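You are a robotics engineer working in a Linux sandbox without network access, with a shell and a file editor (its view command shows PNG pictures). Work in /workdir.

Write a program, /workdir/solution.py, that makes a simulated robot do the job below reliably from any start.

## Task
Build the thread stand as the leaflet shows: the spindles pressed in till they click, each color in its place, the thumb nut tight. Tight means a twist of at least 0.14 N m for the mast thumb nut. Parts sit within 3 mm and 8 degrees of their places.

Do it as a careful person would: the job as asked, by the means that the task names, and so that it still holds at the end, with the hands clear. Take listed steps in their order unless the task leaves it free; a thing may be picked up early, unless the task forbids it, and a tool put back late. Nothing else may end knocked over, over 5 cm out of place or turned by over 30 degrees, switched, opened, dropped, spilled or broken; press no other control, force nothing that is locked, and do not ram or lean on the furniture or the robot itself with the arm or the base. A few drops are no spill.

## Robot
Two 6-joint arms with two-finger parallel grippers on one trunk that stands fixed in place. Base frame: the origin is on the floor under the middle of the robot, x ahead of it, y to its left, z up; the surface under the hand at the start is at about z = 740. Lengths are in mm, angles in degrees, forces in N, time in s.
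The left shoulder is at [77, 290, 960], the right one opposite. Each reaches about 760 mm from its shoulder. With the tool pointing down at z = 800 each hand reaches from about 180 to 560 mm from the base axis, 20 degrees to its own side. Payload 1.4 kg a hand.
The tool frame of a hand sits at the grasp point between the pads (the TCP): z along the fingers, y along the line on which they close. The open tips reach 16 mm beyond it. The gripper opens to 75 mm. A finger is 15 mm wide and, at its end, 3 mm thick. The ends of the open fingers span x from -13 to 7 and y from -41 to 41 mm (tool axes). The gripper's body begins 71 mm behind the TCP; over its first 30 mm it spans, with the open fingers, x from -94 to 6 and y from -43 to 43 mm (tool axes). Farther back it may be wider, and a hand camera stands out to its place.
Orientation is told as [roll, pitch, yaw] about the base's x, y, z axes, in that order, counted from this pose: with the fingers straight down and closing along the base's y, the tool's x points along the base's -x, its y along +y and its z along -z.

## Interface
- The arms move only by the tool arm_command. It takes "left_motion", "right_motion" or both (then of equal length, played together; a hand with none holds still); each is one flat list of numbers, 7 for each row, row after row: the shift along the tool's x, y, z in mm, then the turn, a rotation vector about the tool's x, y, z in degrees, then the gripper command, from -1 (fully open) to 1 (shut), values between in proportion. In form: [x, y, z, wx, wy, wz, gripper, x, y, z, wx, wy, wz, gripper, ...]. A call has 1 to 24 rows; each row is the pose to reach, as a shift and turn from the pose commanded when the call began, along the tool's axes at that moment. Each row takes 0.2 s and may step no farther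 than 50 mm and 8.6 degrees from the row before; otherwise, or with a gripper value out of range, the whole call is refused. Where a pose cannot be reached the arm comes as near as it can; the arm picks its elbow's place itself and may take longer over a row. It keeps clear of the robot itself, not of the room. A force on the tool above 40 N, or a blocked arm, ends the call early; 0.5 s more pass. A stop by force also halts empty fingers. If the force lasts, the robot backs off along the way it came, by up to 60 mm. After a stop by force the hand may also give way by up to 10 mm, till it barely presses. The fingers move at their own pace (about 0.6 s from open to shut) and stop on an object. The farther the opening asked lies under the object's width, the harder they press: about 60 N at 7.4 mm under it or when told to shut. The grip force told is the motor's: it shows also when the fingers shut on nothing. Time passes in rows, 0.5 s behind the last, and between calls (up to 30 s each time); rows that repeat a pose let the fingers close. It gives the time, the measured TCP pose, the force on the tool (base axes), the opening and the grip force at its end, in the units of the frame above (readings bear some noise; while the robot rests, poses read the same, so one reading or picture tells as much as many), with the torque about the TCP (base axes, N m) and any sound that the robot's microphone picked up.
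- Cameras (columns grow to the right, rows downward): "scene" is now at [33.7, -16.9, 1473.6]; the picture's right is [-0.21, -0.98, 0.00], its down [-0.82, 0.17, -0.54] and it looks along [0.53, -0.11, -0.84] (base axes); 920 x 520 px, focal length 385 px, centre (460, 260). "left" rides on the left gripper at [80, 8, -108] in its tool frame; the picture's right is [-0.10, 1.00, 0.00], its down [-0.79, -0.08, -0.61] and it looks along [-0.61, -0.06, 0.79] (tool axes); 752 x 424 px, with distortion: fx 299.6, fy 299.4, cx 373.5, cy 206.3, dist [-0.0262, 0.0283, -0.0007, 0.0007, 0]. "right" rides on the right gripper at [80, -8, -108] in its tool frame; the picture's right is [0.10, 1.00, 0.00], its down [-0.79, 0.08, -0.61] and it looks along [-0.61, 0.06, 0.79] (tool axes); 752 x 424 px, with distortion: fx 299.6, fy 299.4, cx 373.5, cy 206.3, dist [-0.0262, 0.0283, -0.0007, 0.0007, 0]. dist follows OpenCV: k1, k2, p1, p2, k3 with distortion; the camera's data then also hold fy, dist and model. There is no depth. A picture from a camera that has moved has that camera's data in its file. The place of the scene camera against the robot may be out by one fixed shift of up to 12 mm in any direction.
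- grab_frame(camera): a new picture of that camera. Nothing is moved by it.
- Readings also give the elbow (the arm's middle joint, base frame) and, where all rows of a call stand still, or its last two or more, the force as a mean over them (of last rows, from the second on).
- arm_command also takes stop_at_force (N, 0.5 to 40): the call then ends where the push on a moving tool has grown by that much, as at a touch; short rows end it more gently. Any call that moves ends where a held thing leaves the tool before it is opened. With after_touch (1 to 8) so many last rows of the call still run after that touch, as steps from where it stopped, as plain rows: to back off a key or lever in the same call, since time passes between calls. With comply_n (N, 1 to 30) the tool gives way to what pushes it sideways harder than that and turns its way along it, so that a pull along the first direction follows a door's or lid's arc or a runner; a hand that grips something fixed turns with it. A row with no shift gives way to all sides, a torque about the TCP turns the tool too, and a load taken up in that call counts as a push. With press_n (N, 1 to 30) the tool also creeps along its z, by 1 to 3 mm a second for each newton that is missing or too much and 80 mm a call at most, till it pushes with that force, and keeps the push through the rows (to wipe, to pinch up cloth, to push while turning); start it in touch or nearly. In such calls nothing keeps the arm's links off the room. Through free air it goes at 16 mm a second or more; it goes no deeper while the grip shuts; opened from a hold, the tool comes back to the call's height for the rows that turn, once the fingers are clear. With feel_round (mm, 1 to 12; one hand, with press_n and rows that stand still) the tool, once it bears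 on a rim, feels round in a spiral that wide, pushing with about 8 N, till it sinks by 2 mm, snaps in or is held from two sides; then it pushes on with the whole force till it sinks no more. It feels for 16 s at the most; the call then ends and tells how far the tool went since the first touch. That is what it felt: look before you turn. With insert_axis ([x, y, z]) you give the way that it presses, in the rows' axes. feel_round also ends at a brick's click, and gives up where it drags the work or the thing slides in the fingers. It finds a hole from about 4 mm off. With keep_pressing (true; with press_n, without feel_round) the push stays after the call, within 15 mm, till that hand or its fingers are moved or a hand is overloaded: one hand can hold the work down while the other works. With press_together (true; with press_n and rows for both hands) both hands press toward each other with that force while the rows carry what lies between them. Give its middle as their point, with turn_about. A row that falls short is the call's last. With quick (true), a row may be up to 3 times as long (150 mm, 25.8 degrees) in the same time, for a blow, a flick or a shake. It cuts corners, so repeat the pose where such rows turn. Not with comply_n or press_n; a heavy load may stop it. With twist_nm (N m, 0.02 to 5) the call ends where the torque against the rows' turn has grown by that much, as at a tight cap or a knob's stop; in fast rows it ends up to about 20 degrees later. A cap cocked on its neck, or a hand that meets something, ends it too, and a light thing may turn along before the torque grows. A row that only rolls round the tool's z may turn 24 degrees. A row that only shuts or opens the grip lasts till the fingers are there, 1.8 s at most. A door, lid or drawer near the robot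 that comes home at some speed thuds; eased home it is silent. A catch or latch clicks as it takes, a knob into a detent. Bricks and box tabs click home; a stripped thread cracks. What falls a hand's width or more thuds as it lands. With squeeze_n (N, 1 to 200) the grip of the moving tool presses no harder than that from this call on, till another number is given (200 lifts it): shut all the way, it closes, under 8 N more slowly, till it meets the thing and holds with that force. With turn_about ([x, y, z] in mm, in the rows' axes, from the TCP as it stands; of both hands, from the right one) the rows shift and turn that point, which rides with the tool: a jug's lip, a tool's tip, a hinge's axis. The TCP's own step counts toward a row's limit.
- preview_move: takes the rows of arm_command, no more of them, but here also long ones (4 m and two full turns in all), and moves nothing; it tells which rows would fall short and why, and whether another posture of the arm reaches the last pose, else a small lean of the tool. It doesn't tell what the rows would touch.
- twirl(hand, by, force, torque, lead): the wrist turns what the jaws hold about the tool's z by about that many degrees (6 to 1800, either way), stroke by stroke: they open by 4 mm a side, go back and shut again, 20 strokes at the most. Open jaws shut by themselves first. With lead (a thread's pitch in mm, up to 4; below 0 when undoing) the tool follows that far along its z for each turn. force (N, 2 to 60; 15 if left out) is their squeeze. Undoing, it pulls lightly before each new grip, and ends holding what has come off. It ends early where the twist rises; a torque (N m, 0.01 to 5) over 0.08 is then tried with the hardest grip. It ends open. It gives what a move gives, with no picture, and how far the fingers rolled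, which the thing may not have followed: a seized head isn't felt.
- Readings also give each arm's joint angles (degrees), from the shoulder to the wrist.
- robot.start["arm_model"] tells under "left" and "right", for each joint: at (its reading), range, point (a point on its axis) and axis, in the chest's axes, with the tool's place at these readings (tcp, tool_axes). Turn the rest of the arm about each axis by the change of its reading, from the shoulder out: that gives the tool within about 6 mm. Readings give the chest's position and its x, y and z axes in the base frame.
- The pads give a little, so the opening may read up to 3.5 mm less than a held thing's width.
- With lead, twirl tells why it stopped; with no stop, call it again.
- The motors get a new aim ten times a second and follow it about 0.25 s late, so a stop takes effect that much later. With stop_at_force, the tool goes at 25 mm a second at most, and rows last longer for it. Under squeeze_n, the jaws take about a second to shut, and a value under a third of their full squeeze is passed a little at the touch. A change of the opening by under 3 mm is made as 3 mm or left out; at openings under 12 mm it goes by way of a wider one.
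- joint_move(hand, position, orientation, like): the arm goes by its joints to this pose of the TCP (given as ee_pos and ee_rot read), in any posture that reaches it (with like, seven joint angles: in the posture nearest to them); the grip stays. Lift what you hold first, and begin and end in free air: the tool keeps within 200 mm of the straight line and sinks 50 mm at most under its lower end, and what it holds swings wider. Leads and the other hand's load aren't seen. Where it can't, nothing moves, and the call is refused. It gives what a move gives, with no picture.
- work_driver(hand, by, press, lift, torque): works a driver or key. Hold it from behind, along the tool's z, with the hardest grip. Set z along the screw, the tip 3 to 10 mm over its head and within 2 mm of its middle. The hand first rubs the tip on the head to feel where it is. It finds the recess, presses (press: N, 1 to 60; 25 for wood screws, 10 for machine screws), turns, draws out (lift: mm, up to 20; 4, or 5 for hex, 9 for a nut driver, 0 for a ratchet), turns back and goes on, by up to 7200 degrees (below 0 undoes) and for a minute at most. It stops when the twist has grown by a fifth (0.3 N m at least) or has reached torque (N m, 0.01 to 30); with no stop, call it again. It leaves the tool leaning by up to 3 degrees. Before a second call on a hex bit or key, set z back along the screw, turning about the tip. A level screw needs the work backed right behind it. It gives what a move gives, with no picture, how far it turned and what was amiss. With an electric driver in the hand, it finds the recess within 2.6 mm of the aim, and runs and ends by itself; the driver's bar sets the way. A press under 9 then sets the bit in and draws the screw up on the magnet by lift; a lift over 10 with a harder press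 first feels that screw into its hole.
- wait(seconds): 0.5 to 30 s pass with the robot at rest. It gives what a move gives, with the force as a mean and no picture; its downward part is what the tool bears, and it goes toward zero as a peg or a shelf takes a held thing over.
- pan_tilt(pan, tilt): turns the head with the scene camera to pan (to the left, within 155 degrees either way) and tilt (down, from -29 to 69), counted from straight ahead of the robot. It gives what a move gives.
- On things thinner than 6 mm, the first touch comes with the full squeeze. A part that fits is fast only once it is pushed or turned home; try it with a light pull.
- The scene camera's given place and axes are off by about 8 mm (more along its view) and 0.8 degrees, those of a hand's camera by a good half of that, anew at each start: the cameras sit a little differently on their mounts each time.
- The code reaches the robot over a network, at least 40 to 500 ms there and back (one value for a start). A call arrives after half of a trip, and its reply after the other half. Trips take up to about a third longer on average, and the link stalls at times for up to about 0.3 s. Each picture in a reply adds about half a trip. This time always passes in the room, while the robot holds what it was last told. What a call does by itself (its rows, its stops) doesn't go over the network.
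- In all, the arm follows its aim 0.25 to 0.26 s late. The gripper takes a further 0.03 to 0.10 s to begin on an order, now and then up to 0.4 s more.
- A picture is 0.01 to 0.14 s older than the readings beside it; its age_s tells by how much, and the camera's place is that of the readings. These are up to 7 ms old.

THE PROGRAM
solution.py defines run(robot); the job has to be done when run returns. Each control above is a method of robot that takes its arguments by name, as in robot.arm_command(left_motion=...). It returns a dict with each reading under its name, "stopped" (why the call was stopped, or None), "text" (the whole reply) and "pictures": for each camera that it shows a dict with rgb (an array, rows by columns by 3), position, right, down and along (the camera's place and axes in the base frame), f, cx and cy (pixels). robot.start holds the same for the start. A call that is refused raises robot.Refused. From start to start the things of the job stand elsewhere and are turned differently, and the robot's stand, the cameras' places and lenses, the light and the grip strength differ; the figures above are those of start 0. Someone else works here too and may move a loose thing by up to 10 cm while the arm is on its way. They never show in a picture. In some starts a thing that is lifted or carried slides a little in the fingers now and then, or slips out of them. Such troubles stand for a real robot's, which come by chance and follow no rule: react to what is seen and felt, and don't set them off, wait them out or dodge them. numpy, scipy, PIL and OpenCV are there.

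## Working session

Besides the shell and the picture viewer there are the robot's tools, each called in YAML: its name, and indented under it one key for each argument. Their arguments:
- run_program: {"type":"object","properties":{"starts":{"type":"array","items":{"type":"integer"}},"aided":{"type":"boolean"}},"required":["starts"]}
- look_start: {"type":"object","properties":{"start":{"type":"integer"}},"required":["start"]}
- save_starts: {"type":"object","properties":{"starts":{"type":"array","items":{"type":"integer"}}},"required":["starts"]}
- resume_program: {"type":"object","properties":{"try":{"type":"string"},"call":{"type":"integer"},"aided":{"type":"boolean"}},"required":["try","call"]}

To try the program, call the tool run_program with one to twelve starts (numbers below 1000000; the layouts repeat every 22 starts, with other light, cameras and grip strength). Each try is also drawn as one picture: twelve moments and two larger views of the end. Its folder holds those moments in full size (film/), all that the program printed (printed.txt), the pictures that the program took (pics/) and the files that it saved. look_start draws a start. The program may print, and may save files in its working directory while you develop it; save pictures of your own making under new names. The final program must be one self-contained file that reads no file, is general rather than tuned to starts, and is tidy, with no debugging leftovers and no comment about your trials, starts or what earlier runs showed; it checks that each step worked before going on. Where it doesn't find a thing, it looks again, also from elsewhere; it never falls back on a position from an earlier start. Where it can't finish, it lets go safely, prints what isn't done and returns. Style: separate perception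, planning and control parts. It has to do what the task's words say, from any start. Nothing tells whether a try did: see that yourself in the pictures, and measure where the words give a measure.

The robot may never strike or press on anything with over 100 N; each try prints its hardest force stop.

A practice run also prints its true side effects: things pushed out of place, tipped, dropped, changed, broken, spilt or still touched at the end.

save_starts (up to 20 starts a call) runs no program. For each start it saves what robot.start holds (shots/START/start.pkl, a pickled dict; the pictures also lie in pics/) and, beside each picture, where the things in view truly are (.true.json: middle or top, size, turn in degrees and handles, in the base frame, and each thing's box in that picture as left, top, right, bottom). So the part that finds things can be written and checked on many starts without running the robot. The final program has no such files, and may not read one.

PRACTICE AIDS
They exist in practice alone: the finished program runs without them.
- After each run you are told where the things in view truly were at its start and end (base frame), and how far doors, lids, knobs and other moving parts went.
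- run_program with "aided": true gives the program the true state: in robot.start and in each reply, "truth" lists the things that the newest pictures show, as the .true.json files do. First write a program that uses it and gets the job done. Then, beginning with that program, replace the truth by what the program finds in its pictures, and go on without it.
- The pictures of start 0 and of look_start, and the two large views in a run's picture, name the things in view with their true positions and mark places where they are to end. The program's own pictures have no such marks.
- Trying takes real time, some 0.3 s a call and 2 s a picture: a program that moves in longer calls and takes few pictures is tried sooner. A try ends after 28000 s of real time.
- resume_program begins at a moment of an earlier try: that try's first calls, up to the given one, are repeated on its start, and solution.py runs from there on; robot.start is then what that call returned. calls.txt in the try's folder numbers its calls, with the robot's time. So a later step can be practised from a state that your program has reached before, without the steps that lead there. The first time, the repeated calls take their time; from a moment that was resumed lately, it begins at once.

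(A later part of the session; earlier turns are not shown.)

run_program:
  starts: [100,101,102,103,104,105,106,107,108,109]

```text
start 100: the program ran to its end; ended at 1648 s after 744 calls; force stops 0; side effects: none; picture: runs/044_start100/film.png
truly, at the start (base frame, mm): cone holder middle [566.0, 285.0, 765.0], turned -12.0 degrees; red thread cone middle [377.0, 120.0, 769.0], turned -10.0 degrees; cone holder middle [531.0, 463.0, 754.0], turned 47.0 degrees; yellow thread cone middle [611.0, -264.0, 780.0], turned 107.0 degrees; cone holder middle [391.0, 372.0, 754.0], turned -38.0 degrees; blue thread cone middle [538.0, -266.0, 780.0], turned -72.0 degrees; square mast middle [638.0, 265.0, 765.0], turned 46.0 degrees; guide bar middle [627.0, -120.0, 763.0], turned -90.0 degrees; wound bobbin middle [628.0, 105.0, 757.0], turned -90.0 degrees; spindle middle [473.0, 332.0, 797.0], turned -90.0 degrees; spindle middle [473.0, 290.0, 797.0], turned -90.0 degrees; spindle middle [473.0, 248.0, 797.0], turned -90.0 degrees; mast thumb nut middle [430.0, -180.0, 758.0], turned -59.0 degrees; thread stand base middle [504.0, 80.0, 771.0], turned -90.0 degrees; thread stand parts board middle [558.0, 80.0, 753.0], turned -90.0 degrees; jar sealer middle [365.0, 880.0, 970.0], turned 0.0 degrees
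truly, at the end (base frame, mm): cone holder middle [477.0, 5.0, 788.0], turned -49.0 degrees; red thread cone middle [480.0, 155.0, 807.0], turned 0.0 degrees; yellow thread cone middle [477.0, 81.0, 807.0], turned 137.0 degrees; blue thread cone middle [476.0, 5.0, 807.0], turned -32.0 degrees; square mast middle [542.0, 80.0, 866.0], turned -2.0 degrees; guide bar middle [512.0, 81.0, 955.0], turned -92.0 degrees; wound bobbin middle [542.0, 0.0, 779.0], turned -92.0 degrees; spindle middle [478.0, 155.0, 799.0], turned -109.0 degrees; spindle middle [478.0, 80.0, 799.0], turned -109.0 degrees; spindle middle [478.0, 5.0, 799.0], turned -119.0 degrees; mast thumb nut middle [542.0, 80.0, 966.0], turned -157.0 degrees
truly, parts that move: jar sealer head slides from 0 (shut) to 36 (open) mm: 0.2 at the start, 0.2 to 0.2 on the way, 0.2 at the end
Trouble: the spindle doesn't sit in its place.
The thread stand is built.

start 101: the program ran to its end; ended at 1858 s after 811 calls; force stops 0; side effects: none; picture: runs/044_start101/film.png
truly, at the start (base frame, mm): cone holder middle [488.0, 368.0, 754.0], turned -175.0 degrees; red thread cone middle [340.0, -406.0, 759.0], turned -57.0 degrees; cone holder middle [610.0, 314.0, 765.0], turned -179.0 degrees; yellow thread cone middle [586.0, -351.0, 780.0], turned 28.0 degrees; cone holder middle [696.0, 94.0, 754.0], turned -76.0 degrees; blue thread cone middle [327.0, -194.0, 759.0], turned 91.0 degrees; square mast middle [588.0, 165.0, 765.0], turned 48.0 degrees; guide bar middle [577.0, -220.0, 763.0], turned -90.0 degrees; wound bobbin middle [324.0, 89.0, 746.0], turned 42.0 degrees; spindle middle [423.0, 232.0, 797.0], turned -90.0 degrees; spindle middle [423.0, 190.0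, 797.0], turned -90.0 degrees; spindle middle [423.0, 148.0, 797.0], turned -90.0 degrees; mast thumb nut middle [340.0, 10.0, 747.0], turned 62.0 degrees; thread stand base middle [454.0, -20.0, 771.0], turned -90.0 degrees; jar sealer middle [315.0, 780.0, 970.0], turned 0.0 degrees; canning lid middle [530.0, 680.0, 951.0], turned -10.0 degrees
truly, at the end (base frame, mm): red thread cone middle [428.0, 57.0, 807.0], turned 144.0 degrees; cone holder middle [428.0, -19.0, 788.0], turned 151.0 degrees; yellow thread cone middle [428.0, -18.0, 807.0], turned 72.0 degrees; cone holder middle [427.0, -94.0, 788.0], turned 86.0 degrees; blue thread cone middle [427.0, -94.0, 807.0], turned -65.0 degrees; square mast middle [492.0, -20.0, 866.0], turned -90.0 degrees; guide bar middle [461.0, -19.0, 955.0], turned -91.0 degrees; wound bobbin middle [491.0, -100.0, 779.0], turned 52.0 degrees; spindle middle [428.0, 56.0, 799.0], turned -121.0 degrees; spindle middle [428.0, -19.0, 799.0], turned -111.0 degrees; spindle middle [427.0, -94.0, 799.0], turned -109.0 degrees; mast thumb nut middle [492.0, -20.0, 966.0], turned -40.0 degrees; jar sealer middle [315.0, 780.0, 970.0], turned 0.0 degrees; canning lid middle [530.0, 680.0, 951.0], turned -10.0 degrees; new plum jam jar middle [530.0, 680.0, 896.0], turned -10.0 degrees
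truly, parts that move: jar sealer pump slides from 0 (shut) to 40 (open) mm: -0 at the start, -0 to -0 on the way, -0 at the end; jar sealer head slides from 0 (shut) to 36 (open) mm: 0.2 at the start, 0.2 to 0.2 on the way, 0.2 at the end
Trouble: the cone holder slipped out of the left hand.
Trouble: the blue cone slipped out of the right hand.
Trouble: the blue cone lies badly in the hand.
The thread stand is built.

start 102: the program ran to its end; ended at 1966 s after 832 calls; force stops 1, the hardest at 45 N; side effects: none; picture: runs/044_start102/film.png
truly, at the start (base frame, mm): cone holder middle [519.0, 179.0, 765.0], turned 6.0 degrees; red thread cone middle [531.0, -505.0, 774.0], turned 171.0 degrees; cone holder middle [698.0, 59.0, 762.0], turned 148.0 degrees; yellow thread cone middle [481.0, -272.0, 780.0], turned -172.0 degrees; cone holder middle [563.0, 103.0, 765.0], turned 12.0 degrees; blue thread cone middle [398.0, -271.0, 769.0], turned -174.0 degrees; square mast middle [638.0, 64.0, 765.0], turned 45.0 degrees; guide bar middle [627.0, -320.0, 763.0], turned -90.0 degrees; wound bobbin middle [375.0, -192.0, 746.0], turned -2.0 degrees; spindle middle [473.0, 132.0, 797.0], turned -90.0 degrees; spindle middle [473.0, 90.0, 797.0], turned -90.0 degrees; spindle middle [473.0, 48.0, 797.0], turned -90.0 degrees; mast thumb nut middle [414.0, -404.0, 754.0], turned 93.0 degrees; jar sealer head middle [320.0, 671.0, 1027.0], slid to 0.2 (shut 0.0, open 36.0); jar sealer middle [365.0, 680.0, 970.0], turned 0.0 degrees; jar sealer pump middle [435.0, 700.0, 996.0], slid to -0.0 (shut 0.0, open 40.0)
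truly, at the end (base frame, mm): cone holder middle [479.0, -120.0, 788.0], turned -14.0 degrees; red thread cone middle [480.0, -45.0, 807.0], turned -111.0 degrees; cone holder middle [479.0, -45.0, 788.0], turned -21.0 degrees; yellow thread cone middle [480.0, -120.0, 807.0], turned -155.0 degrees; cone holder middle [479.0, -195.0, 788.0], turned -21.0 degrees; blue thread cone middle [480.0, -196.0, 807.0], turned -163.0 degrees; square mast middle [543.0, -120.0, 866.0], turned -3.0 degrees; guide bar middle [512.0, -120.0, 955.0], turned -91.0 degrees; wound bobbin middle [543.0, -200.0, 779.0], turned -2.0 degrees; spindle middle [479.0, -45.0, 799.0], turned -120.0 degrees; spindle middle [479.0, -120.0, 799.0], turned -99.0 degrees; spindle middle [479.0, -195.0, 799.0], turned -121.0 degrees; mast thumb nut middle [543.0, -120.0, 966.0], turned -77.0 degrees; jar sealer middle [365.0, 680.0, 970.0], turned 0.0 degrees; jar sealer pump middle [435.0, 700.0, 996.0], slid to -0.0 (shut 0.0, open 40.0); canning lid middle [580.0, 580.0, 951.0], turned -10.0 degrees
truly, parts that move: jar sealer head slides from 0 (shut) to 36 (open) mm: 0.2 at the start, 0.2 to 0.2 on the way, 0.2 at the end; jar sealer pump slides from 0 (shut) to 40 (open) mm: -0 at the start, -0 to -0 on the way, -0 at the end
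Trouble: the left arm was stopped: stopped in row 3 (left hand): the force on the tool passed its limit at 45 N (the readings are from after the stop); the commanded pose is now the measured one.
Trouble: the mast slipped out of the left hand.
Trouble: the cone holder slipped out of the left hand.
Trouble: the thumb nut slipped out of the right hand.
The thread stand is built.

start 103: the program ran to its end; ended at 2624 s after 1039 calls; force stops 0; side effects: none; picture: runs/044_start103/film.png
truly, at the start (base frame, mm): cone holder middle [682.0, 164.0, 765.0], turned -101.0 degrees; red thread cone middle [375.0, -219.0, 769.0], turned -3.0 degrees; cone holder middle [434.0, 201.0, 765.0], turned -65.0 degrees; yellow thread cone middle [537.0, -307.0, 780.0], turned -20.0 degrees; cone holder middle [558.0, 277.0, 754.0], turned -163.0 degrees; blue thread cone middle [381.0, -317.0, 769.0], turned -16.0 degrees; square mast middle [638.0, 64.0, 765.0], turned 45.0 degrees; guide bar middle [627.0, -320.0, 763.0], turned -90.0 degrees; wound bobbin middle [370.0, -69.0, 746.0], turned -37.0 degrees; spindle middle [473.0, 132.0, 797.0], turned -90.0 degrees; spindle middle [473.0, 90.0, 797.0], turned -90.0 degrees; spindle middle [473.0, 48.0, 797.0], turned -90.0 degrees; mast thumb nut middle [465.0, -319.0, 758.0], turned -148.0 degrees; jar sealer head middle [320.0, 671.0, 1027.0], slid to 0.2 (shut 0.0, open 36.0); thread stand base middle [504.0, -120.0, 771.0], turned -90.0 degrees; jar sealer middle [365.0, 680.0, 970.0], turned 0.0 degrees
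truly, at the end (base frame, mm): cone holder middle [468.0, 379.0, 754.0], turned -81.0 degrees; red thread cone middle [375.0, -219.0, 769.0], turned -3.0 degrees; cone holder middle [434.0, 201.0, 765.0], turned -65.0 degrees; yellow thread cone middle [537.0, -307.0, 780.0], turned -20.0 degrees; cone holder middle [558.0, 277.0, 754.0], turned -163.0 degrees; blue thread cone middle [381.0, -317.0, 769.0], turned -16.0 degrees; square mast middle [623.0, -140.0, 763.0], turned 180.0 degrees; guide bar middle [627.0, -320.0, 763.0], turned -90.0 degrees; wound bobbin middle [543.0, -201.0, 779.0], turned -119.0 degrees; spindle middle [473.0, 132.0, 797.0], turned -90.0 degrees; spindle middle [473.0, 90.0, 797.0], turned -90.0 degrees; spindle middle [473.0, 48.0, 797.0], turned -90.0 degrees; mast thumb nut middle [465.0, -319.0, 758.0], turned -148.0 degrees; jar sealer head middle [320.0, 671.0, 1027.0], slid to 0.2 (shut 0.0, open 36.0); jar sealer middle [365.0, 680.0, 970.0], turned 0.0 degrees; canning lid middle [580.0, 580.0, 951.0], turned -10.0 degrees
truly, parts that move: jar sealer head slides from 0 (shut) to 36 (open) mm: 0.2 at the start, 0.2 to 0.2 on the way, 0.2 at the end; jar sealer pump slides from 0 (shut) to 40 (open) mm: -0 at the start, -0 to -0 on the way, -0 at the end
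Trouble: the bobbin isn't where it was.
Trouble: the mast slipped out of the left hand.
Trouble: no hand can get at the mast.
Trouble: no hand can get at the mast.
Trouble: the mast doesn't show anywhere.
Trouble: the fingers missed the mast.
Trouble: no hand can get at the mast.
Trouble: no hand can get at the mast.
Trouble: the mast isn't where it was.
Trouble: the mast doesn't show anywhere.
Trouble: the mast doesn't show anywhere.
Trouble: the mast isn't where it was.
Trouble: the mast doesn't show anywhere.
Trouble: the mast doesn't show anywhere.
Trouble: the mast doesn't show anywhere.
Stopped: the mast doesn't show anywhere. Not done: mast, spindles, cone holders, cones, guide bar, thumb nut.

start 104: the program ran to its end; ended at 1786 s after 787 calls; force stops 0; side effects: none; picture: runs/044_start104/film.png
truly, at the start (base frame, mm): cone holder middle [403.0, 292.0, 754.0], turned 104.0 degrees; red thread cone middle [377.0, -223.0, 769.0], turned -41.0 degrees; cone holder middle [391.0, 130.0, 754.0], turned 125.0 degrees; yellow thread cone middle [516.0, -427.0, 759.0], turned 24.0 degrees; cone holder middle [744.0, -73.0, 754.0], turned 110.0 degrees; blue thread cone middle [459.0, -182.0, 780.0], turned -130.0 degrees; square mast middle [638.0, 164.0, 765.0], turned 43.0 degrees; guide bar middle [627.0, -220.0, 763.0], turned -90.0 degrees; wound bobbin middle [537.0, -242.0, 757.0], turned 57.0 degrees; spindle middle [473.0, 232.0, 797.0], turned -90.0 degrees; spindle middle [473.0, 190.0, 797.0], turned -90.0 degrees; spindle middle [473.0, 148.0, 797.0], turned -90.0 degrees; mast thumb nut middle [430.0, -287.0, 758.0], turned -88.0 degrees; jar sealer middle [365.0, 780.0, 970.0], turned 0.0 degrees; jar sealer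 pump middle [435.0, 800.0, 996.0], slid to -0.0 (shut 0.0, open 40.0); yellow t-shirt middle [660.0, -506.0, 768.0], its own corners (two of the hem, then the upper outer ends) [[597.0, -488.0, 742.0], [625.0, -575.0, 742.0], [656.0, -602.0, 741.0], [616.0, -424.0, 741.0]], the middle of its top edge [759.0, -527.0, 742.0], 20% lying open
truly, at the end (base frame, mm): cone holder middle [477.0, 55.0, 788.0], turned 41.0 degrees; red thread cone middle [477.0, 53.0, 807.0], turned -11.0 degrees; cone holder middle [477.0, -20.0, 788.0], turned 125.0 degrees; yellow thread cone middle [478.0, -19.0, 807.0], turned 35.0 degrees; cone holder middle [478.0, -96.0, 788.0], turned 123.0 degrees; blue thread cone middle [477.0, -96.0, 807.0], turned -120.0 degrees; square mast middle [542.0, -19.0, 866.0], turned 0.0 degrees; guide bar middle [511.0, -20.0, 955.0], turned -89.0 degrees; wound bobbin middle [542.0, -100.0, 779.0], turned 67.0 degrees; spindle middle [478.0, -95.0, 799.0], turned -120.0 degrees; mast thumb nut middle [542.0, -20.0, 966.0], turned -160.0 degrees; jar sealer middle [365.0, 780.0, 970.0], turned 0.0 degrees; canning lid middle [580.0, 680.0, 951.0], turned -10.0 degrees
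truly, parts that move: jar sealer pump slides from 0 (shut) to 40 (open) mm: -0 at the start, -0 to -0 on the way, -0 at the end; jar sealer head slides from 0 (shut) to 36 (open) mm: 0.2 at the start, 0.2 to 0.2 on the way, 0.2 at the end
The thread stand is built.

start 105: the program ran to its end; ended at 1595 s after 732 calls; force stops 0; side effects: none; picture: runs/044_start105/film.png
truly, at the start (base frame, mm): cone holder middle [533.0, 242.0, 765.0], turned -118.0 degrees; red thread cone middle [378.0, 123.0, 769.0], turned -127.0 degrees; cone holder middle [710.0, 224.0, 754.0], turned 53.0 degrees; yellow thread cone middle [547.0, -259.0, 780.0], turned 79.0 degrees; cone holder middle [417.0, 233.0, 762.0], turned 55.0 degrees; blue thread cone middle [466.0, -191.0, 780.0], turned 82.0 degrees; square mast middle [638.0, 265.0, 765.0], turned 44.0 degrees; guide bar middle [627.0, -120.0, 763.0], turned -90.0 degrees; wound bobbin middle [628.0, 105.0, 757.0], turned -90.0 degrees; spindle middle [473.0, 332.0, 797.0], turned -90.0 degrees; spindle middle [473.0, 290.0, 797.0], turned -90.0 degrees; spindle middle [473.0, 248.0, 797.0], turned -90.0 degrees; mast thumb nut middle [401.0, -34.0, 747.0], turned -148.0 degrees; thread stand base middle [504.0, 80.0, 771.0], turned -90.0 degrees; thread stand parts board middle [558.0, 80.0, 753.0], turned -90.0 degrees; jar sealer middle [365.0, 880.0, 970.0], turned 0.0 degrees
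truly, at the end (base frame, mm): cone holder middle [478.0, 155.0, 788.0], turned -117.0 degrees; red thread cone middle [478.0, 154.0, 807.0], turned -118.0 degrees; cone holder middle [478.0, 6.0, 788.0], turned 35.0 degrees; yellow thread cone middle [478.0, 79.0, 807.0], turned 99.0 degrees; cone holder middle [478.0, 80.0, 788.0], turned 79.0 degrees; blue thread cone middle [478.0, 6.0, 807.0], turned 102.0 degrees; square mast middle [542.0, 80.0, 866.0], turned -2.0 degrees; guide bar middle [512.0, 81.0, 955.0], turned -91.0 degrees; wound bobbin middle [542.0, 0.0, 779.0], turned -92.0 degrees; spindle middle [478.0, 155.0, 799.0], turned -110.0 degrees; spindle middle [478.0, 80.0, 799.0], turned -110.0 degrees; spindle middle [478.0, 5.0, 799.0], turned -120.0 degrees; mast thumb nut middle [542.0, 80.0, 966.0], turned 128.0 degrees
truly, parts that move: jar sealer head slides from 0 (shut) to 36 (open) mm: 0.2 at the start, 0.2 to 0.2 on the way, 0.2 at the end
The thread stand is built.

start 106: the program ran to its end; ended at 1678 s after 730 calls; force stops 0; side effects: none; picture: runs/044_start106/film.png
truly, at the start (base frame, mm): cone holder middle [544.0, 239.0, 765.0], turned 37.0 degrees; red thread cone middle [491.0, -285.0, 780.0], turned -21.0 degrees; cone holder middle [735.0, -178.0, 754.0], turned -49.0 degrees; yellow thread cone middle [514.0, -471.0, 780.0], turned -25.0 degrees; cone holder middle [589.0, 126.0, 765.0], turned 115.0 degrees; blue thread cone middle [393.0, -225.0, 769.0], turned -156.0 degrees; square mast middle [638.0, 64.0, 765.0], turned 44.0 degrees; guide bar middle [627.0, -320.0, 763.0], turned -90.0 degrees; wound bobbin middle [628.0, -95.0, 757.0], turned -90.0 degrees; spindle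 middle [473.0, 132.0, 797.0], turned -90.0 degrees; spindle middle [473.0, 90.0, 797.0], turned -90.0 degrees; spindle middle [473.0, 48.0, 797.0], turned -90.0 degrees; mast thumb nut middle [407.0, -103.0, 747.0], turned -24.0 degrees; jar sealer head middle [320.0, 671.0, 1027.0], slid to 0.2 (shut 0.0, open 36.0); thread stand base middle [504.0, -120.0, 771.0], turned -90.0 degrees; jar sealer middle [365.0, 680.0, 970.0], turned 0.0 degrees
truly, at the end (base frame, mm): cone holder middle [479.0, -45.0, 788.0], turned 2.0 degrees; red thread cone middle [478.0, -44.0, 807.0], turned 19.0 degrees; cone holder middle [479.0, -195.0, 788.0], turned -81.0 degrees; yellow thread cone middle [479.0, -119.0, 807.0], turned 15.0 degrees; cone holder middle [479.0, -120.0, 788.0], turned 108.0 degrees; blue thread cone middle [479.0, -195.0, 807.0], turned -146.0 degrees; square mast middle [542.0, -120.0, 866.0], turned -93.0 degrees; guide bar middle [512.0, -120.0, 955.0], turned -90.0 degrees; wound bobbin middle [543.0, -200.0, 779.0], turned -100.0 degrees; spindle middle [479.0, -45.0, 799.0], turned -119.0 degrees; spindle middle [479.0, -120.0, 799.0], turned -98.0 degrees; spindle middle [478.0, -195.0, 799.0], turned -121.0 degrees; mast thumb nut middle [542.0, -120.0, 966.0], turned -132.0 degrees; jar sealer middle [365.0, 680.0, 970.0], turned 0.0 degrees; jar sealer pump middle [435.0, 700.0, 996.0], slid to -0.0 (shut 0.0, open 40.0); canning lid middle [580.0, 580.0, 951.0], turned -10.0 degrees
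truly, parts that move: jar sealer head slides from 0 (shut) to 36 (open) mm: 0.2 at the start, 0.2 to 0.2 on the way, 0.2 at the end; jar sealer pump slides from 0 (shut) to 40 (open) mm: -0 at the start, -0 to -0 on the way, -0 at the end
The thread stand is built.

start 107: the program ran to its end; ended at 1643 s after 764 calls; force stops 0; side effects: none; picture: runs/044_start107/film.png
truly, at the start (base frame, mm): cone holder middle [510.0, 255.0, 761.0], turned -133.0 degrees; red thread cone middle [485.0, -267.0, 780.0], turned -8.0 degrees; cone holder middle [612.0, 251.0, 762.0], turned 136.0 degrees; yellow thread cone middle [452.0, -449.0, 780.0], turned 88.0 degrees; cone holder middle [727.0, 114.0, 754.0], turned -94.0 degrees; blue thread cone middle [394.0, -231.0, 769.0], turned 143.0 degrees; square mast middle [638.0, 64.0, 765.0], turned 43.0 degrees; guide bar middle [627.0, -320.0, 763.0], turned -90.0 degrees; wound bobbin middle [628.0, -95.0, 757.0], turned -90.0 degrees; spindle middle [473.0, 132.0, 797.0], turned -90.0 degrees; spindle middle [473.0, 90.0, 797.0], turned -90.0 degrees; spindle middle [473.0, 48.0, 797.0], turned -90.0 degrees; mast thumb nut middle [514.0, -343.0, 758.0], turned 133.0 degrees; thread stand base middle [504.0, -120.0, 771.0], turned -90.0 degrees; jar sealer middle [365.0, 680.0, 970.0], turned 0.0 degrees; jar sealer pump middle [435.0, 700.0, 996.0], slid to -0.0 (shut 0.0, open 40.0)
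truly, at the end (base frame, mm): cone holder middle [478.0, -120.0, 788.0], turned -177.0 degrees; red thread cone middle [478.0, -45.0, 807.0], turned 19.0 degrees; cone holder middle [478.0, -195.0, 788.0], turned 83.0 degrees; yellow thread cone middle [477.0, -119.0, 807.0], turned 128.0 degrees; cone holder middle [478.0, -45.0, 788.0], turned -114.0 degrees; blue thread cone middle [477.0, -195.0, 807.0], turned 153.0 degrees; square mast middle [542.0, -120.0, 866.0], turned -3.0 degrees; guide bar middle [512.0, -120.0, 955.0], turned -90.0 degrees; wound bobbin middle [542.0, -200.0, 779.0], turned -99.0 degrees; spindle middle [478.0, -45.0, 799.0], turned -120.0 degrees; spindle middle [478.0, -120.0, 799.0], turned -100.0 degrees; spindle middle [478.0, -195.0, 799.0], turned -137.0 degrees; mast thumb nut middle [542.0, -120.0, 966.0], turned 58.0 degrees; jar sealer middle [365.0, 680.0, 970.0], turned 0.0 degrees; jar sealer pump middle [435.0, 700.0, 996.0], slid to -0.0 (shut 0.0, open 40.0); canning lid middle [580.0, 580.0, 951.0], turned -10.0 degrees
truly, parts that move: jar sealer pump slides from 0 (shut) to 40 (open) mm: -0 at the start, -0 to -0 on the way, -0 at the end; jar sealer head slides from 0 (shut) to 36 (open) mm: 0.2 at the start, 0.2 to 0.2 on the way, 0.2 at the end
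The thread stand is built.

start 108: the program ran to its end; ended at 2503 s after 939 calls; force stops 0; side effects: none; picture: runs/044_start108/film.png
truly, at the start (base frame, mm): cone holder middle [683.0, 125.0, 754.0], turned -2.0 degrees; red thread cone middle [382.0, -398.0, 780.0], turned 149.0 degrees; cone holder middle [586.0, 283.0, 765.0], turned 175.0 degrees; yellow thread cone middle [349.0, -203.0, 769.0], turned 85.0 degrees; cone holder middle [420.0, 267.0, 765.0], turned -51.0 degrees; blue thread cone middle [402.0, -287.0, 780.0], turned 139.0 degrees; square mast middle [588.0, 115.0, 765.0], turned 43.0 degrees; guide bar middle [577.0, -270.0, 763.0], turned -90.0 degrees; wound bobbin middle [369.0, -57.0, 751.0], turned -161.0 degrees; spindle middle [423.0, 182.0, 797.0], turned -90.0 degrees; spindle middle [423.0, 140.0, 797.0], turned -90.0 degrees; spindle middle [423.0, 98.0, 797.0], turned -90.0 degrees; mast thumb nut middle [578.0, -115.0, 758.0], turned -90.0 degrees; thread stand base middle [454.0, -70.0, 771.0], turned -90.0 degrees; jar sealer middle [315.0, 730.0, 970.0], turned 0.0 degrees; thread stand parts board middle [508.0, -70.0, 753.0], turned -90.0 degrees
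truly, at the end (base frame, mm): cone holder middle [454.0, 403.0, 754.0], turned -1.0 degrees; red thread cone middle [382.0, -398.0, 780.0], turned 149.0 degrees; cone holder middle [586.0, 283.0, 765.0], turned 175.0 degrees; yellow thread cone middle [338.0, -131.0, 769.0], turned 83.0 degrees; cone holder middle [420.0, 267.0, 765.0], turned -51.0 degrees; blue thread cone middle [402.0, -287.0, 780.0], turned 139.0 degrees; square mast middle [665.0, 135.0, 746.0], turned -169.0 degrees; guide bar middle [577.0, -270.0, 763.0], turned -90.0 degrees; wound bobbin middle [493.0, -150.0, 779.0], turned -61.0 degrees; spindle middle [423.0, 182.0, 797.0], turned -90.0 degrees; spindle middle [423.0, 140.0, 797.0], turned -90.0 degrees; spindle middle [423.0, 98.0, 797.0], turned -90.0 degrees; mast thumb nut middle [484.0, -359.0, 758.0], turned -119.0 degrees; jar sealer middle [315.0, 730.0, 970.0], turned 0.0 degrees; canning lid middle [530.0, 630.0, 951.0], turned -10.0 degrees; new plum jam jar middle [530.0, 630.0, 896.0], turned -10.0 degrees
truly, parts that move: jar sealer pump slides from 0 (shut) to 40 (open) mm: -0 at the start, -0 to -0 on the way, -0 at the end; jar sealer head slides from 0 (shut) to 36 (open) mm: 0.2 at the start, 0.2 to 0.2 on the way, 0.2 at the end
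Trouble: the bobbin slipped out of the right hand.
Trouble: the mast slipped out of the left hand.
Trouble: no hand can get at the mast.
Trouble: no hand can get at the mast.
Trouble: the mast doesn't show anywhere.
Trouble: the mast doesn't show anywhere.
Trouble: no hand can get at the mast.
Trouble: no hand can get at the mast.
Trouble: no hand can get at the mast.
Trouble: no hand can get at the mast.
Trouble: the mast doesn't show anywhere.
Trouble: no hand can get at the mast.
Trouble: the mast doesn't show anywhere.
Trouble: no hand can get at the mast.
Trouble: no hand can get at the mast.
Stopped: no hand can get at the mast. Not done: mast, spindles, cone holders, cones, guide bar, thumb nut.

start 109: the program ran to its end; ended at 3504 s after 1586 calls; force stops 1, the hardest at 41 N; side effects: wj mast nut on the floor; picture: runs/044_start109/film.png
truly, at the start (base frame, mm): cone holder middle [705.0, 193.0, 760.0], turned 0.0 degrees; red thread cone middle [371.0, -291.0, 759.0], turned 69.0 degrees; cone holder middle [561.0, 269.0, 765.0], turned -134.0 degrees; yellow thread cone middle [380.0, -228.0, 759.0], turned 74.0 degrees; cone holder middle [748.0, -134.0, 754.0], turned 38.0 degrees; blue thread cone middle [464.0, -476.0, 769.0], turned 166.0 degrees; square mast middle [638.0, 115.0, 765.0], turned 46.0 degrees; guide bar middle [627.0, -270.0, 763.0], turned -90.0 degrees; wound bobbin middle [362.0, -196.0, 746.0], turned -42.0 degrees; spindle middle [473.0, 182.0, 797.0], turned -90.0 degrees; spindle middle [473.0, 140.0, 797.0], turned -90.0 degrees; spindle middle [473.0, 98.0, 797.0], turned -90.0 degrees; mast thumb nut middle [383.0, 19.0, 747.0], turned -62.0 degrees; thread stand base middle [504.0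, -70.0, 771.0], turned -90.0 degrees; thread stand parts board middle [558.0, -70.0, 753.0], turned -90.0 degrees
truly, at the end (base frame, mm): cone holder middle [478.0, -69.0, 788.0], turned -23.0 degrees; red thread cone middle [478.0, 5.0, 807.0], turned -5.0 degrees; cone holder middle [478.0, 5.0, 788.0], turned -161.0 degrees; yellow thread cone middle [479.0, -69.0, 807.0], turned -4.0 degrees; cone holder middle [478.0, -145.0, 788.0], turned 59.0 degrees; blue thread cone middle [479.0, -145.0, 807.0], turned 19.0 degrees; square mast middle [543.0, -70.0, 866.0], turned 0.0 degrees; guide bar middle [512.0, -70.0, 955.0], turned -90.0 degrees; wound bobbin middle [543.0, -150.0, 779.0], turned -133.0 degrees; spindle middle [479.0, 5.0, 799.0], turned -119.0 degrees; spindle middle [478.0, -70.0, 799.0], turned -99.0 degrees; spindle middle [478.0, -145.0, 799.0], turned -121.0 degrees; jar sealer head middle [320.0, 721.0, 1027.0], slid to 0.2 (shut 0.0, open 36.0); jar sealer middle [365.0, 730.0, 970.0], turned 0.0 degrees; canning lid middle [580.0, 630.0, 951.0], turned -10.0 degrees; new plum jam jar middle [580.0, 630.0, 896.0], turned -10.0 degrees
truly, parts that move: jar sealer head slides from 0 (shut) to 36 (open) mm: 0.2 at the start, 0.2 to 0.2 on the way, 0.2 at the end; jar sealer pump slides from 0 (shut) to 40 (open) mm: -0 at the start, -0 to -0 on the way, -0 at the end
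Trouble: the blue cone slipped out of the right hand.
Trouble: the blue cone has slid in the fingers.
Trouble: the blue cone has slid in the fingers.
Trouble: the right arm was stopped: stopped in row 21 (right hand): the force on the tool passed its limit at 41 N (the readings are from after the stop); the commanded pose is now the measured one.
Trouble: the thumb nut slipped out of the right hand.
Trouble: the thumb nut doesn't show anywhere.
Trouble: the thumb nut doesn't show anywhere.
Trouble: the thumb nut doesn't show anywhere.
Trouble: the thumb nut doesn't show anywhere.
Trouble: the thumb nut doesn't show anywhere.
Trouble: the thumb nut doesn't show anywhere.
Trouble: the thumb nut doesn't show anywhere.
Trouble: the thumb nut doesn't show anywhere.
Trouble: the thumb nut doesn't show anywhere.
Trouble: the thumb nut doesn't show anywhere.
Trouble: the thumb nut doesn't show anywhere.
Trouble: the thumb nut doesn't show anywhere.
Trouble: the thumb nut doesn't show anywhere.
Stopped: the thumb nut doesn't show anywhere. Not done: thumb nut.
```

View /workdir/runs/044_start103/film.png

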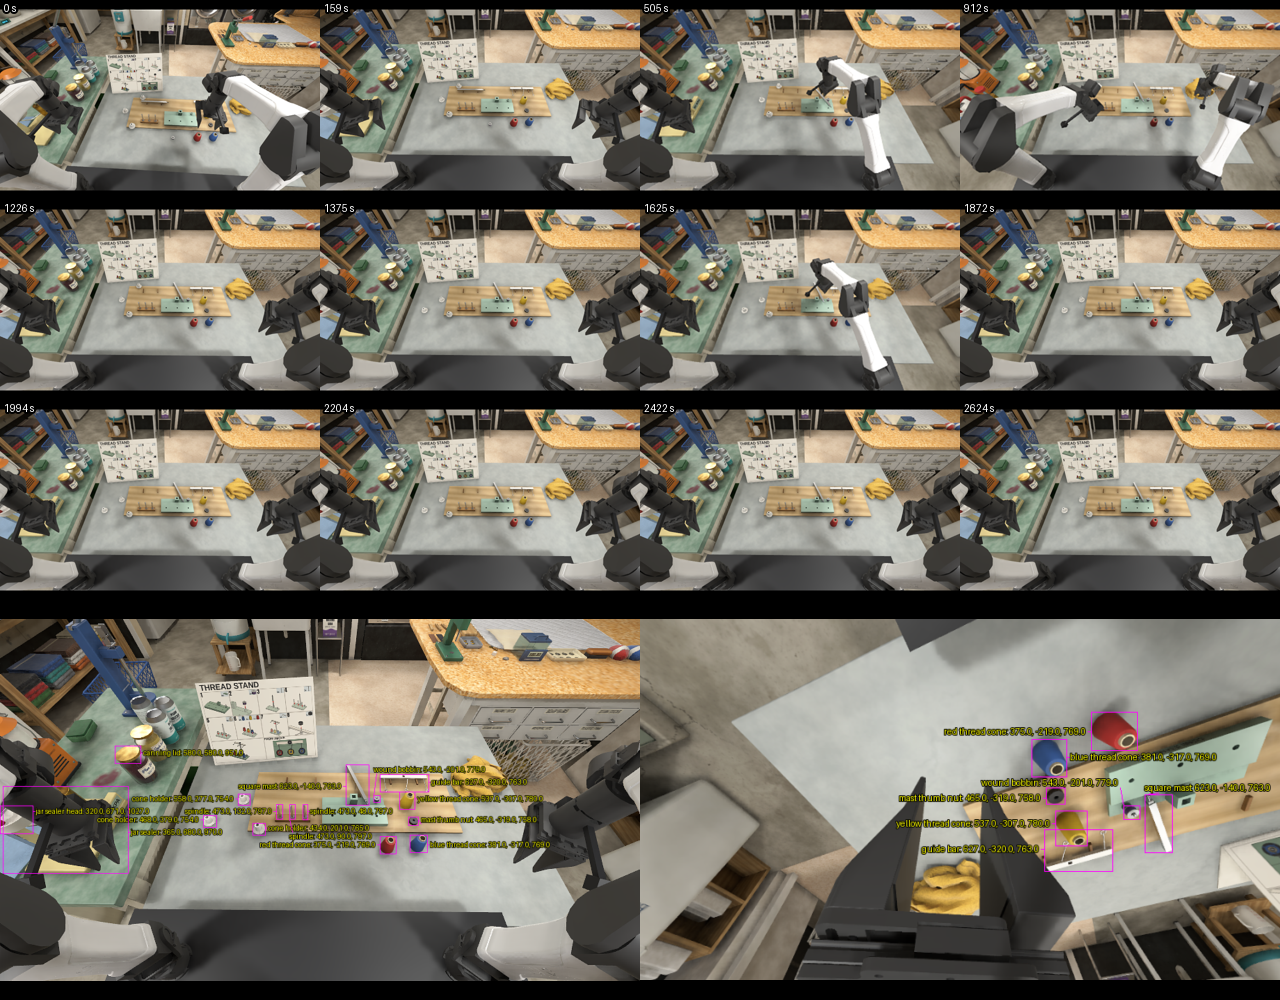

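```bash
cd /workdir; for s in 101 102 103 108 109; do echo == $s; grep -n -v "arm_command$\|grab_frame$" runs/044_start$s/calls.txt | cut -c1-170 | head -14; done; ls runs/044_start103/pics | head; ls runs/044_start103/pics | wc -l; cat dev/solution_dev.py
```

```text
== 101
1:1 1.0 s joint_move
2:2 2.8 s joint_move
3:3 4.0 s pan_tilt
363:363 728.1 s joint_move
518:518 1061.0 s joint_move
785:785 1791.6 s joint_move
790:790 1801.1 s joint_move
== 102
1:1 1.0 s joint_move
2:2 2.6 s joint_move
3:3 4.1 s pan_tilt
101:101 252.2 s joint_move
170:170 397.8 s joint_move
430:430 941.5 s joint_move
691:691 1480.1 s joint_move
811:811 1900.3 s joint_move
822:822 1934.4 s joint_move
== 103
1:1 1.0 s joint_move
2:2 2.7 s joint_move
3:3 4.1 s pan_tilt
143:143 344.1 s joint_move
== 108
1:1 1.1 s joint_move
2:2 3.0 s joint_move
3:3 4.6 s pan_tilt
91:91 224.1 s joint_move
163:163 392.0 s joint_move
== 109
1:1 1.5 s joint_move
2:2 2.5 s joint_move
3:3 3.9 s pan_tilt
581:581 1253.6 s joint_move
746:746 1634.7 s joint_move
885:885 1931.9 s joint_move
000_left.json
000_left.png
000_right.json
000_right.png
000_scene.json
000_scene.png
004_scene.json
004_scene.png
005_scene.json
005_scene.png
722
import sys;sys.path[:0]=['/workdir/src','/workdir/dev']
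import n_job,tracing,traceback
def run(robot):
    try: n_job.run(tracing.Spy(robot))
    except Exception: tracing.log(traceback.format_exc());print(traceback.format_exc())
    finally: tracing.log('END',tracing.STATE['clock']);tracing.save()
```

```bash
cd /workdir && for s in 102:170 103:143 108:163 109:885; do n=${s#*:}; s=${s%:*}; echo == $s; awk -v n=$n '$1>=n-12 && $1<=n+6' runs/044_start$s/calls.txt | awk '{printf "%s(%s)%s ", $1,$2,substr($4,1,4)}'; echo; done; ls runs/044_start103/pics | grep png | sed -n '25,70p' | tr '\n' ' '; cat runs/044_start103/pics/004_scene.json | head -c 600; grep -h "slipped out" runs/0*/log.txt | grep MISHAP | wc -l; cat dev/inject.py
```

```text
== 102
158(375.2)arm_ 159(379.3)arm_ 160(379.5)grab 161(382.9)arm_ 162(383.0)grab 163(385.1)arm_ 164(386.6)arm_ 165(387.7)arm_ 166(389.0)arm_ 167(392.7)arm_ 168(395.4)arm_ 169(396.9)arm_ 170(397.8)join 171(402.0)arm_ 172(406.1)arm_ 173(406.3)grab 174(407.0)grab 175(408.3)grab 176(414.2)arm_ 
== 103
131(319.1)grab 132(321.4)arm_ 133(322.9)arm_ 134(324.2)arm_ 135(325.5)arm_ 136(326.9)arm_ 137(330.5)arm_ 138(333.5)arm_ 139(333.8)grab 140(337.9)arm_ 141(341.5)arm_ 142(343.1)arm_ 143(344.1)join 144(348.5)arm_ 145(352.9)arm_ 146(353.2)grab 147(354.0)grab 148(355.5)grab 149(361.0)arm_ 
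== 108
151(370.1)arm_ 152(370.5)grab 153(374.4)arm_ 154(374.8)grab 155(377.2)arm_ 156(378.8)arm_ 157(380.1)arm_ 158(381.6)arm_ 159(384.8)arm_ 160(385.2)grab 161(389.1)arm_ 162(390.9)arm_ 163(392.0)join 164(396.1)arm_ 165(400.3)arm_ 166(400.7)grab 167(401.7)grab 168(407.8)arm_ 169(410.8)arm_ 
== 109
873(1909.8)grab 874(1914.1)arm_ 875(1914.3)grab 876(1917.2)arm_ 877(1918.5)arm_ 878(1919.6)arm_ 879(1921.3)arm_ 880(1924.2)arm_ 881(1924.4)grab 882(1927.2)arm_ 883(1929.5)arm_ 884(1931.0)arm_ 885(1931.9)join 886(1933.7)arm_ 887(1937.2)arm_ 888(1940.7)arm_ 889(1940.9)grab 890(1942.6)grab 891(1944.4)grab 
075_scene.png 079_right.png 083_scene.png 087_right.png 090_scene.png 091_scene.png 094_right.png 098_scene.png 1002_left.png 1004_right.png 1006_left.png 1009_right.png 1011_right.png 1014_right.png 1016_left.png 1019_scene.png 1020_scene.png 1021_scene.png 1024_right.png 1027_right.png 102_left.png 1030_right.png 1033_right.png 1035_right.png 1039_right.png 1041_right.png 1043_right.png 1045_right.png 1048_right.png 1051_right.png 1053_right.png 1055_right.png 1057_right.png 1060_right.png 1063_right.png 1066_left.png 106_left.png 1070_right.png 1072_right.png 1075_left.png 1077_right.png 1080_left.png 1083_left.png 1086_left.png 1088_right.png 1090_right.png {"position": [38.9, 0.1, 1477.2], "right": [0.0006, -1.0, 0.0], "down": [-0.8195, -0.0005, -0.5731], "along": [0.5731, 0.0003, -0.8195], "f": 351.9, "cx": 460.0, "cy": 260.0, "age_s": 0.021}41
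"drops parts on purpose, to try the recovery"
import sys;sys.path[:0]=['/workdir/src','/workdir/dev']
import n_job,tracing,traceback
from n_job import *
LOW=[.05]
def install(drops,seed):
    rng=np.random.default_rng(seed);follow=Arm.follow
    def dropping(self,route):
        p=self.held
        if p and drops.get(p.kind.name,0)>0 and sys._getframe(2).f_code.co_name=='carry_over' and not getattr(p,'dropped',0):
            drops[p.kind.name]-=1;p.dropped=1
            route=[self.chain.nearest(self.aim),*route[1:]]
            qs=np.concatenate([np.linspace(a,b,int(norm(b-a)/2)+2)[:-1] for a,b in zip(route,route[1:])]+[[route[-1]]]);k=int(rng.uniform(LOW[0],.98)*len(qs))
            self.play(self.chain.forward(qs[:k+1])[0])
            tracing.log('INJECT drop',p.name,p.middle.round())
            self.grip=float(1-2*(self.opening+5)/75);rest=np.r_[qs[k:k+4],[qs[min(k+3,len(qs)-1)]]*2];aims=self.chain.forward(rest)[0]
            self._send(inverse(self.aim)@aims);self.aim=aims[-1]
            self.close(20)
            tracing.log('INJECT failed to drop')
            return follow(self,[route[0],route[-1]])
        return follow(self,route)
    Arm.follow=dropping
def run_with(robot,drops,body):
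    install(drops,int(abs(robot.start['left_ee_pos'][0]*10+robot.start['right_ee_pos'][1]*1000)))
    job=Job(tracing.Spy(robot));w=job.world;job.to_do+=['x']*9
    try: body(job,w,job.get_ready());print('done')
    except Exception as e: tracing.log(traceback.format_exc());print('FAILED',repr(e))
    finally: job.finish();tracing.log('END',tracing.STATE['clock']);tracing.save()
def spindles(job,w,c):
    job.awkward=[];job.fit(MAST,[Place(MAST_SEAT)]);n_job.ATTEMPTS=6
    for s in SPINDLE_SEATS:
        try: job.fit(SPINDLE,[Place(s)])
        except Mishap as e:
            print('FAILED',e);job.finish();w.parts=[p for p in w.parts if p.place or not getattr(p,'dropped',0)]
def rounds(job,w,c):
    n_job.ATTEMPTS=6;job.fit(BOBBIN,[Place(BOBBIN_SEAT)]);job.fit(MAST,[Place(MAST_SEAT)]);sp=job.fit(SPINDLE,[Place(s) for s in SPINDLE_SEATS])
    hs=job.fit(HOLDER,[Place(at(0,0,COLLAR),s) for s in sp]);job.fit(CONE,[Place(at(0,0,FLANGE),h) for h in hs],c)
def tall(job,w,c):
    n_job.ATTEMPTS=5
    job.awkward=[];mast,=job.fit(MAST,[Place(MAST_SEAT)]);bar,=job.fit(BAR,[Place(at(0,0,MAST_SHOULDER),mast)]);nut,=(p for p in w.parts if p.kind is NUT)
    job.persist(job.install,nut,Place(at(0,0,BAR_THICKNESS+THREAD_START),bar))
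```

```bash
cd /workdir && for d in runs/0*; do [ -f $d/log.txt ] || continue; grep -q INJECT $d/log.txt && continue; n=$(grep -c STEP $d/log.txt); s=$(grep "MISHAP.*slipped out" $d/log.txt | sed 's/#\([0-9]*\) *MISHAP the \(.*\) slipped.*/\2@\1/' | tr '\n' ','); [ $n -ge 8 -o -n "$s" ] && echo "$(basename $d) steps $n: $s"; done | awk '{printf "%s | ", $0} END {print ""}'; cat dev/tracing.py | head -120
```

```text
024_start10 steps 10:  | 024_start11 steps 12:  | 024_start12 steps 3: spindle@159, | 024_start15 steps 13:  | 024_start8 steps 15: blue cone@453, | 027_start10 steps 22:  | 027_start11 steps 21:  | 027_start12 steps 6: cone holder@275, | 027_start14 steps 22:  | 027_start2 steps 15:  | 027_start21 steps 22:  | 027_start3 steps 2: mast@231, | 027_start4 steps 15:  | 030_start45 steps 25:  | 030_start50 steps 12:  | 030_start53 steps 15:  | 030_start60 steps 15:  | 030_start62 steps 15:  | 030_start63 steps 15:  | 030_start65 steps 9: red cone@407, | 030_start66 steps 6: cone holder@73, | 036_start68 steps 15: cone holder@349, | 036_start69 steps 15:  | 036_start70 steps 15:  | 036_start71 steps 15:  | 036_start73 steps 15:  | 036_start74 steps 15:  | 036_start76 steps 16:  | 036_start77 steps 15:  | 041_start80 steps 15:  | 041_start81 steps 15:  | 041_start83 steps 15:  | 041_start86 steps 15:  | 041_start87 steps 15: red cone@477, | 041_start88 steps 15:  | 041_start89 steps 15:  | 041_start94 steps 15:  | 
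"development traces"
import time,pickle,numpy as np,cv2,traceback,sys
np.set_printoptions(precision=2,suppress=True,linewidth=200)
from a_geometry import *
STATE={'truth':[],'n':0,'origin':np.zeros(3),'file':None,'t0':time.time(),'clock':0}
SHOTS=[]
def log(*a):
    if STATE['file'] is None: STATE['file']=open('log.txt','w',buffering=1)
    print(f"#{STATE['n']}",*a,file=STATE['file'])
NAMES={'bobbin':'wound bobbin','thumb nut':'mast thumb nut','mast':'square mast'}
def truth_of(part,T=None):
    T=part.T if T is None else T
    if T is None: return None
    ts=[t for t in STATE['truth'] if 'centre' in t and (t['name']==NAMES.get(part.name,part.name) or part.colour and t['name']==part.colour+' thread cone')]
    return min(ts,key=lambda t:norm(np.array(t['centre'])-STATE['origin']-apply(T,part.shape.middle))) if ts else None
def err(part,T=None):
    t=truth_of(part,T)
    if not t: return ''
    T=part.T if T is None else T;m=part.shape.middle if part.kind.name!='cone' else np.array([0,0,29.])
    return f"err{(apply(T,m)-(np.array(t['centre'])-STATE['origin'])).round(1)} tilt {angle_between(axis_of(T),Z):.1f}/{t['tilt']}"
def tru(*names): return ' '.join(f"{t['name'].split()[-1]}{np.array(t['centre'])-STATE['origin']} y{t['yaw']} t{t['tilt']}" for t in STATE['truth'] if t['name'] in names)
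def dump(view,items,tag):
    SHOTS.append(dict(jpg=cv2.imencode('.jpg',view.rgb.astype(np.uint8),[cv2.IMWRITE_JPEG_QUALITY,96,cv2.IMWRITE_JPEG_SAMPLING_FACTOR,cv2.IMWRITE_JPEG_SAMPLING_FACTOR_444])[1],camera=view.camera,focal=view.focal,centre=view.centre,dist=view.distortion,blocked=np.packbits(view.blocked),tag=f"{tag}#{STATE['n']}",cam='hand',items=items,truth=STATE['truth'],origin=STATE['origin'],occ=[T for s,T in view.occluders]));view.shot=len(SHOTS)-1
def save(): pickle.dump(SHOTS,open('shots.pkl','wb'))
def desc(T):
    z=axis_of(T);return f"az{bearing(z):.0f} tilt{angle_between(z,-Z):.0f} lean{np.degrees(np.arcsin(T[2,1])):.0f}"
def push(self):
    _, points, axes = self.chain.forward(self.posture);levers = np.cross(axes, place_of(self.reading) - points) / 1000
    return axes_of(self.calibration.robot_base) @ np.linalg.solve(levers.T @ (levers / self.STIFFNESS[:, None]) * 1000, place_of(self.aim) - place_of(self.reading))
def state(arm,goal):
    d=difference(arm.lead,goal).round(1);return f"off{d} push{push(arm).round(1)} F{arm.read('ft_force')} w{arm.opening}"
def checkpoint(job,name):
    from c_things import Kind,Grip,BOBBIN,NUT,HOLDER,CONE,SPINDLE,MAST,BAR
    K=[BOBBIN,NUT,HOLDER,CONE,SPINDLE,MAST,BAR];link=job.link;r=link.robot;link.robot=None;rd=link.readings;link.readings=None
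    class P(pickle.Pickler):
        def persistent_id(s,o):
            if isinstance(o,Kind): return ('k',o.name)
            for k in K:
                if o is k.shape: return ('s',k.name)
    P(open(f'cp_{name}.pkl','wb')).dump((job,STATE['origin'],STATE['n']));link.robot=r;link.readings=rd
def restore(robot,path):
    from c_things import BOBBIN,NUT,HOLDER,CONE,SPINDLE,MAST,BAR
    class U(pickle.Unpickler):
        def persistent_load(s,i): k=[k for k in (BOBBIN,NUT,HOLDER,CONE,SPINDLE,MAST,BAR) if k.name==i[1]][0];return k if i[0]=='k' else k.shape
    job,o,STATE['n']=U(open(path,'rb')).load();job.link.robot=Spy(robot);STATE['origin']=o;job.link.readings=robot.start;return job
def trace(what,*a):
    if what=='anchor':
        sg,arm,view,f=a;dump(view,[],arm.name[0]);view.arm=arm
        log('   look',view.shot,arm.name[0],'sup',' '.join(f'{f.support(b):.2f}/{len(f.matches(b))}' for b in sg.bodies if len(f.matches(b))),'ign',len(view.ignored),'tw',f.twists.get(view.freedoms[0],np.zeros(6)).round(1))
    elif what=='find':
        sg,part,body,f=a
        if f.support()<.4: log('  WEAK find',part.name,'sup %.2f n %d'%(f.support(),len(f.matches())),err(part,f.pose(body)))
        sg.subject=part
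    elif what=='recognise':
        r=a[0];part=r.part;b=r.best
        for v in r.views:
            if hasattr(v,'shot'): SHOTS[v.shot]['items']=[i for i in SHOTS[v.shot]['items'] if i[0]=='base']+[(part.kind.name,b.T)]
        log('  recognise',part.name,[getattr(v,'shot',0) for v in r.views],'sup',np.array(b.supports),'lvl',b.is_level,'lead %.2f ev %.0f'%(r.lead,b.evidence),'SURE' if r.is_sure else '-',b.middle.round(),err(part,b.T))
    elif what=='conclude':
        sg,f=a
        for v in sg.views:
            SHOTS[v.shot]['camera']=v.arm.tool@v.arm.mount;SHOTS[v.shot]['items']=[('base',sg.world.base)]+[(p.kind.name,p.T) for p in sg.world.placed()]
        p=getattr(sg,'subject',None)
        if p in sg.parts:
            b=sg.parts[p];log('   fit',p.name,[v.shot for v in sg.views],' '.join(f'{f.support(b,v):.2f}/{len(f.matches(b,v))}' for v in sg.views),f.twists[b.freedoms[0]].round(1),err(p),'base',difference(sg.world.base,np.eye(4))[[0,1,5]].round(1))
    elif what=='lookout': z=axis_of(a[2]);log('   lookout',a[0].name[0],'cost %.1f az %.0f tilt %.0f'%(a[1],bearing(z),angle_between(z,-Z)),place_of(a[2]).round(),'legs',a[3] and len(a[3])-1)
    elif what=='closed': log('  closed',a[1].name,'w',a[0].opening,'g',a[0].read('grip_force'),'off',difference(a[0].tool,a[2]).round(1))
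    elif what=='line_up': log('  line_up',a[1].name,'miss',a[2].round(1),a[3])
    elif what in('bear','turn','rub','slid','pressed'): log(' ',what,state(*a[:2]),*a[2:])
    elif what=='plan':
        p,t=a;log(' PLAN',p.name,p.middle.round(),t and f"{t.arm.name} final={t.final} cost {t.cost:.1f} {desc(p.T@t.tool_on_part)} hold {desc(t.grip.holding)} to {place_of(t.goal).round()}")
    elif what=='drag': log('  DRAG',a[0].name,a[0].middle.round(),a[1].name,desc(a[2]),a[3].round())
    elif what=='set_down': log('  set_down',a[0].name,err(a[0]))
    elif what=='gap': log('  gap %.2f'%a[0].gap,'skew %.1f'%difference(a[0].bar.T,a[0].world.base)[5],tru('mast thumb nut','guide bar','thread stand base'))
    elif what=='stroke': s=a[0];log('  stroke',*a[1:],'turned %.0f'%(bearing(axis_of(s.arm.tool))-s.first),'dz %.1f'%(s.arm.tool-s._tools(s.first))[2,3],'M',s.arm.read('ft_torque'),'w',s.arm.opening)
    elif what=='step': log('STEP',a[1],'clock',STATE['clock'],'real %.0f'%(time.time()-STATE['t0']),'cpu %.0f'%time.process_time());checkpoint(a[0],STATE['n']);save()
    elif what=='mishap': log('MISHAP',a[1] if type(a[1]).__name__=='Mishap' else 'Error '+repr(a[1]),'@',' < '.join(f.name for f in traceback.extract_tb(a[1].__traceback__)[:0:-1]));checkpoint(a[0],STATE['n']);save()
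    else: log(' ',*a)
class Spy:
    KNOWN=('left','right','chest','head','clock','text','truth','pictures','arm_model','taken')
    def __init__(s,robot):
        s.robot=robot;s.start=robot.start;s.Refused=robot.Refused;STATE['truth']=robot.start.get('truth') or [];s.prev={};s.orient()
    def orient(s):
        for t in STATE['truth']:
            if t['name']=='square mast' and not STATE['origin'].any(): b=t['centre'];STATE['origin']=np.array([b[0]-133.5,round((b[1]-185)/10)*10,751.])
    def __getattr__(s,name):
        def call(**k):
            try: r=getattr(s.robot,name)(**k)
            finally: STATE['n']+=1
            STATE['truth']=r.get('truth') or STATE['truth'];STATE['clock']=r.get('clock',STATE['clock']);s.orient()
            if name!='grab_frame':
                extra=[l for l in r['text'].split('\n') if l and (not l.startswith(s.KNOWN) or l.startswith(('left hand','right hand')))]
                if extra: log('  !',name,*[e[:260] for e in extra])
            return r
        return call
def resumed(robot,path,body):
    import n_job
    job=restore(robot,path)
    for p in job.world.parts:
        for k,v in dict(backdrop=None,lost_at=np.zeros(3),dead_ends=[]).items():
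            if not hasattr(p,k): setattr(p,k,v)
    for a in job.world.arms:
        a.update()
        if not hasattr(a,'snags'): a.snags=[]
    try: body(job,job.world)
    except Exception: log(traceback.format_exc());print(traceback.format_exc())
    finally: log('END',STATE['clock']);save()
def cont(job,w,upto=None):
    "continues the job from a checkpoint"
    from n_job import BOBBIN,MAST,SPINDLE,HOLDER,CONE,BAR,NUT,Place,at,BOBBIN_SEAT,MAST_SEAT,SPINDLE_SEATS,COLLAR,FLANGE,MAST_SHOULDER,BAR_THICKNESS,THREAD_START,unseen_parts,Mishap
    import n_job;job.to_do+=['x']*9
    def fit(kind,places,colours=None):
        done=[p for p in w.seated if p.kind is kind];n=len(done)
        r=done+job.fit(kind,places[n:],colours and colours[n:])
        if kind.name==upto: raise StopIteration
        return r
    try:
        fit(BOBBIN,[Place(BOBBIN_SEAT)]);mast,=fit(MAST,[Place(MAST_SEAT)]);sp=fit(SPINDLE,[Place(s) for s in SPINDLE_SEATS])
        hs=fit(HOLDER,[Place(at(0,0,COLLAR),s) for s in sp]);fit(CONE,[Place(at(0,0,FLANGE),h) for h in hs],[p.colour for p in w.parts if p.kind is CONE])
        bar,=fit(BAR,[Place(at(0,0,MAST_SHOULDER),mast)]);nut,=(p for p in w.parts if p.kind is NUT)
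```

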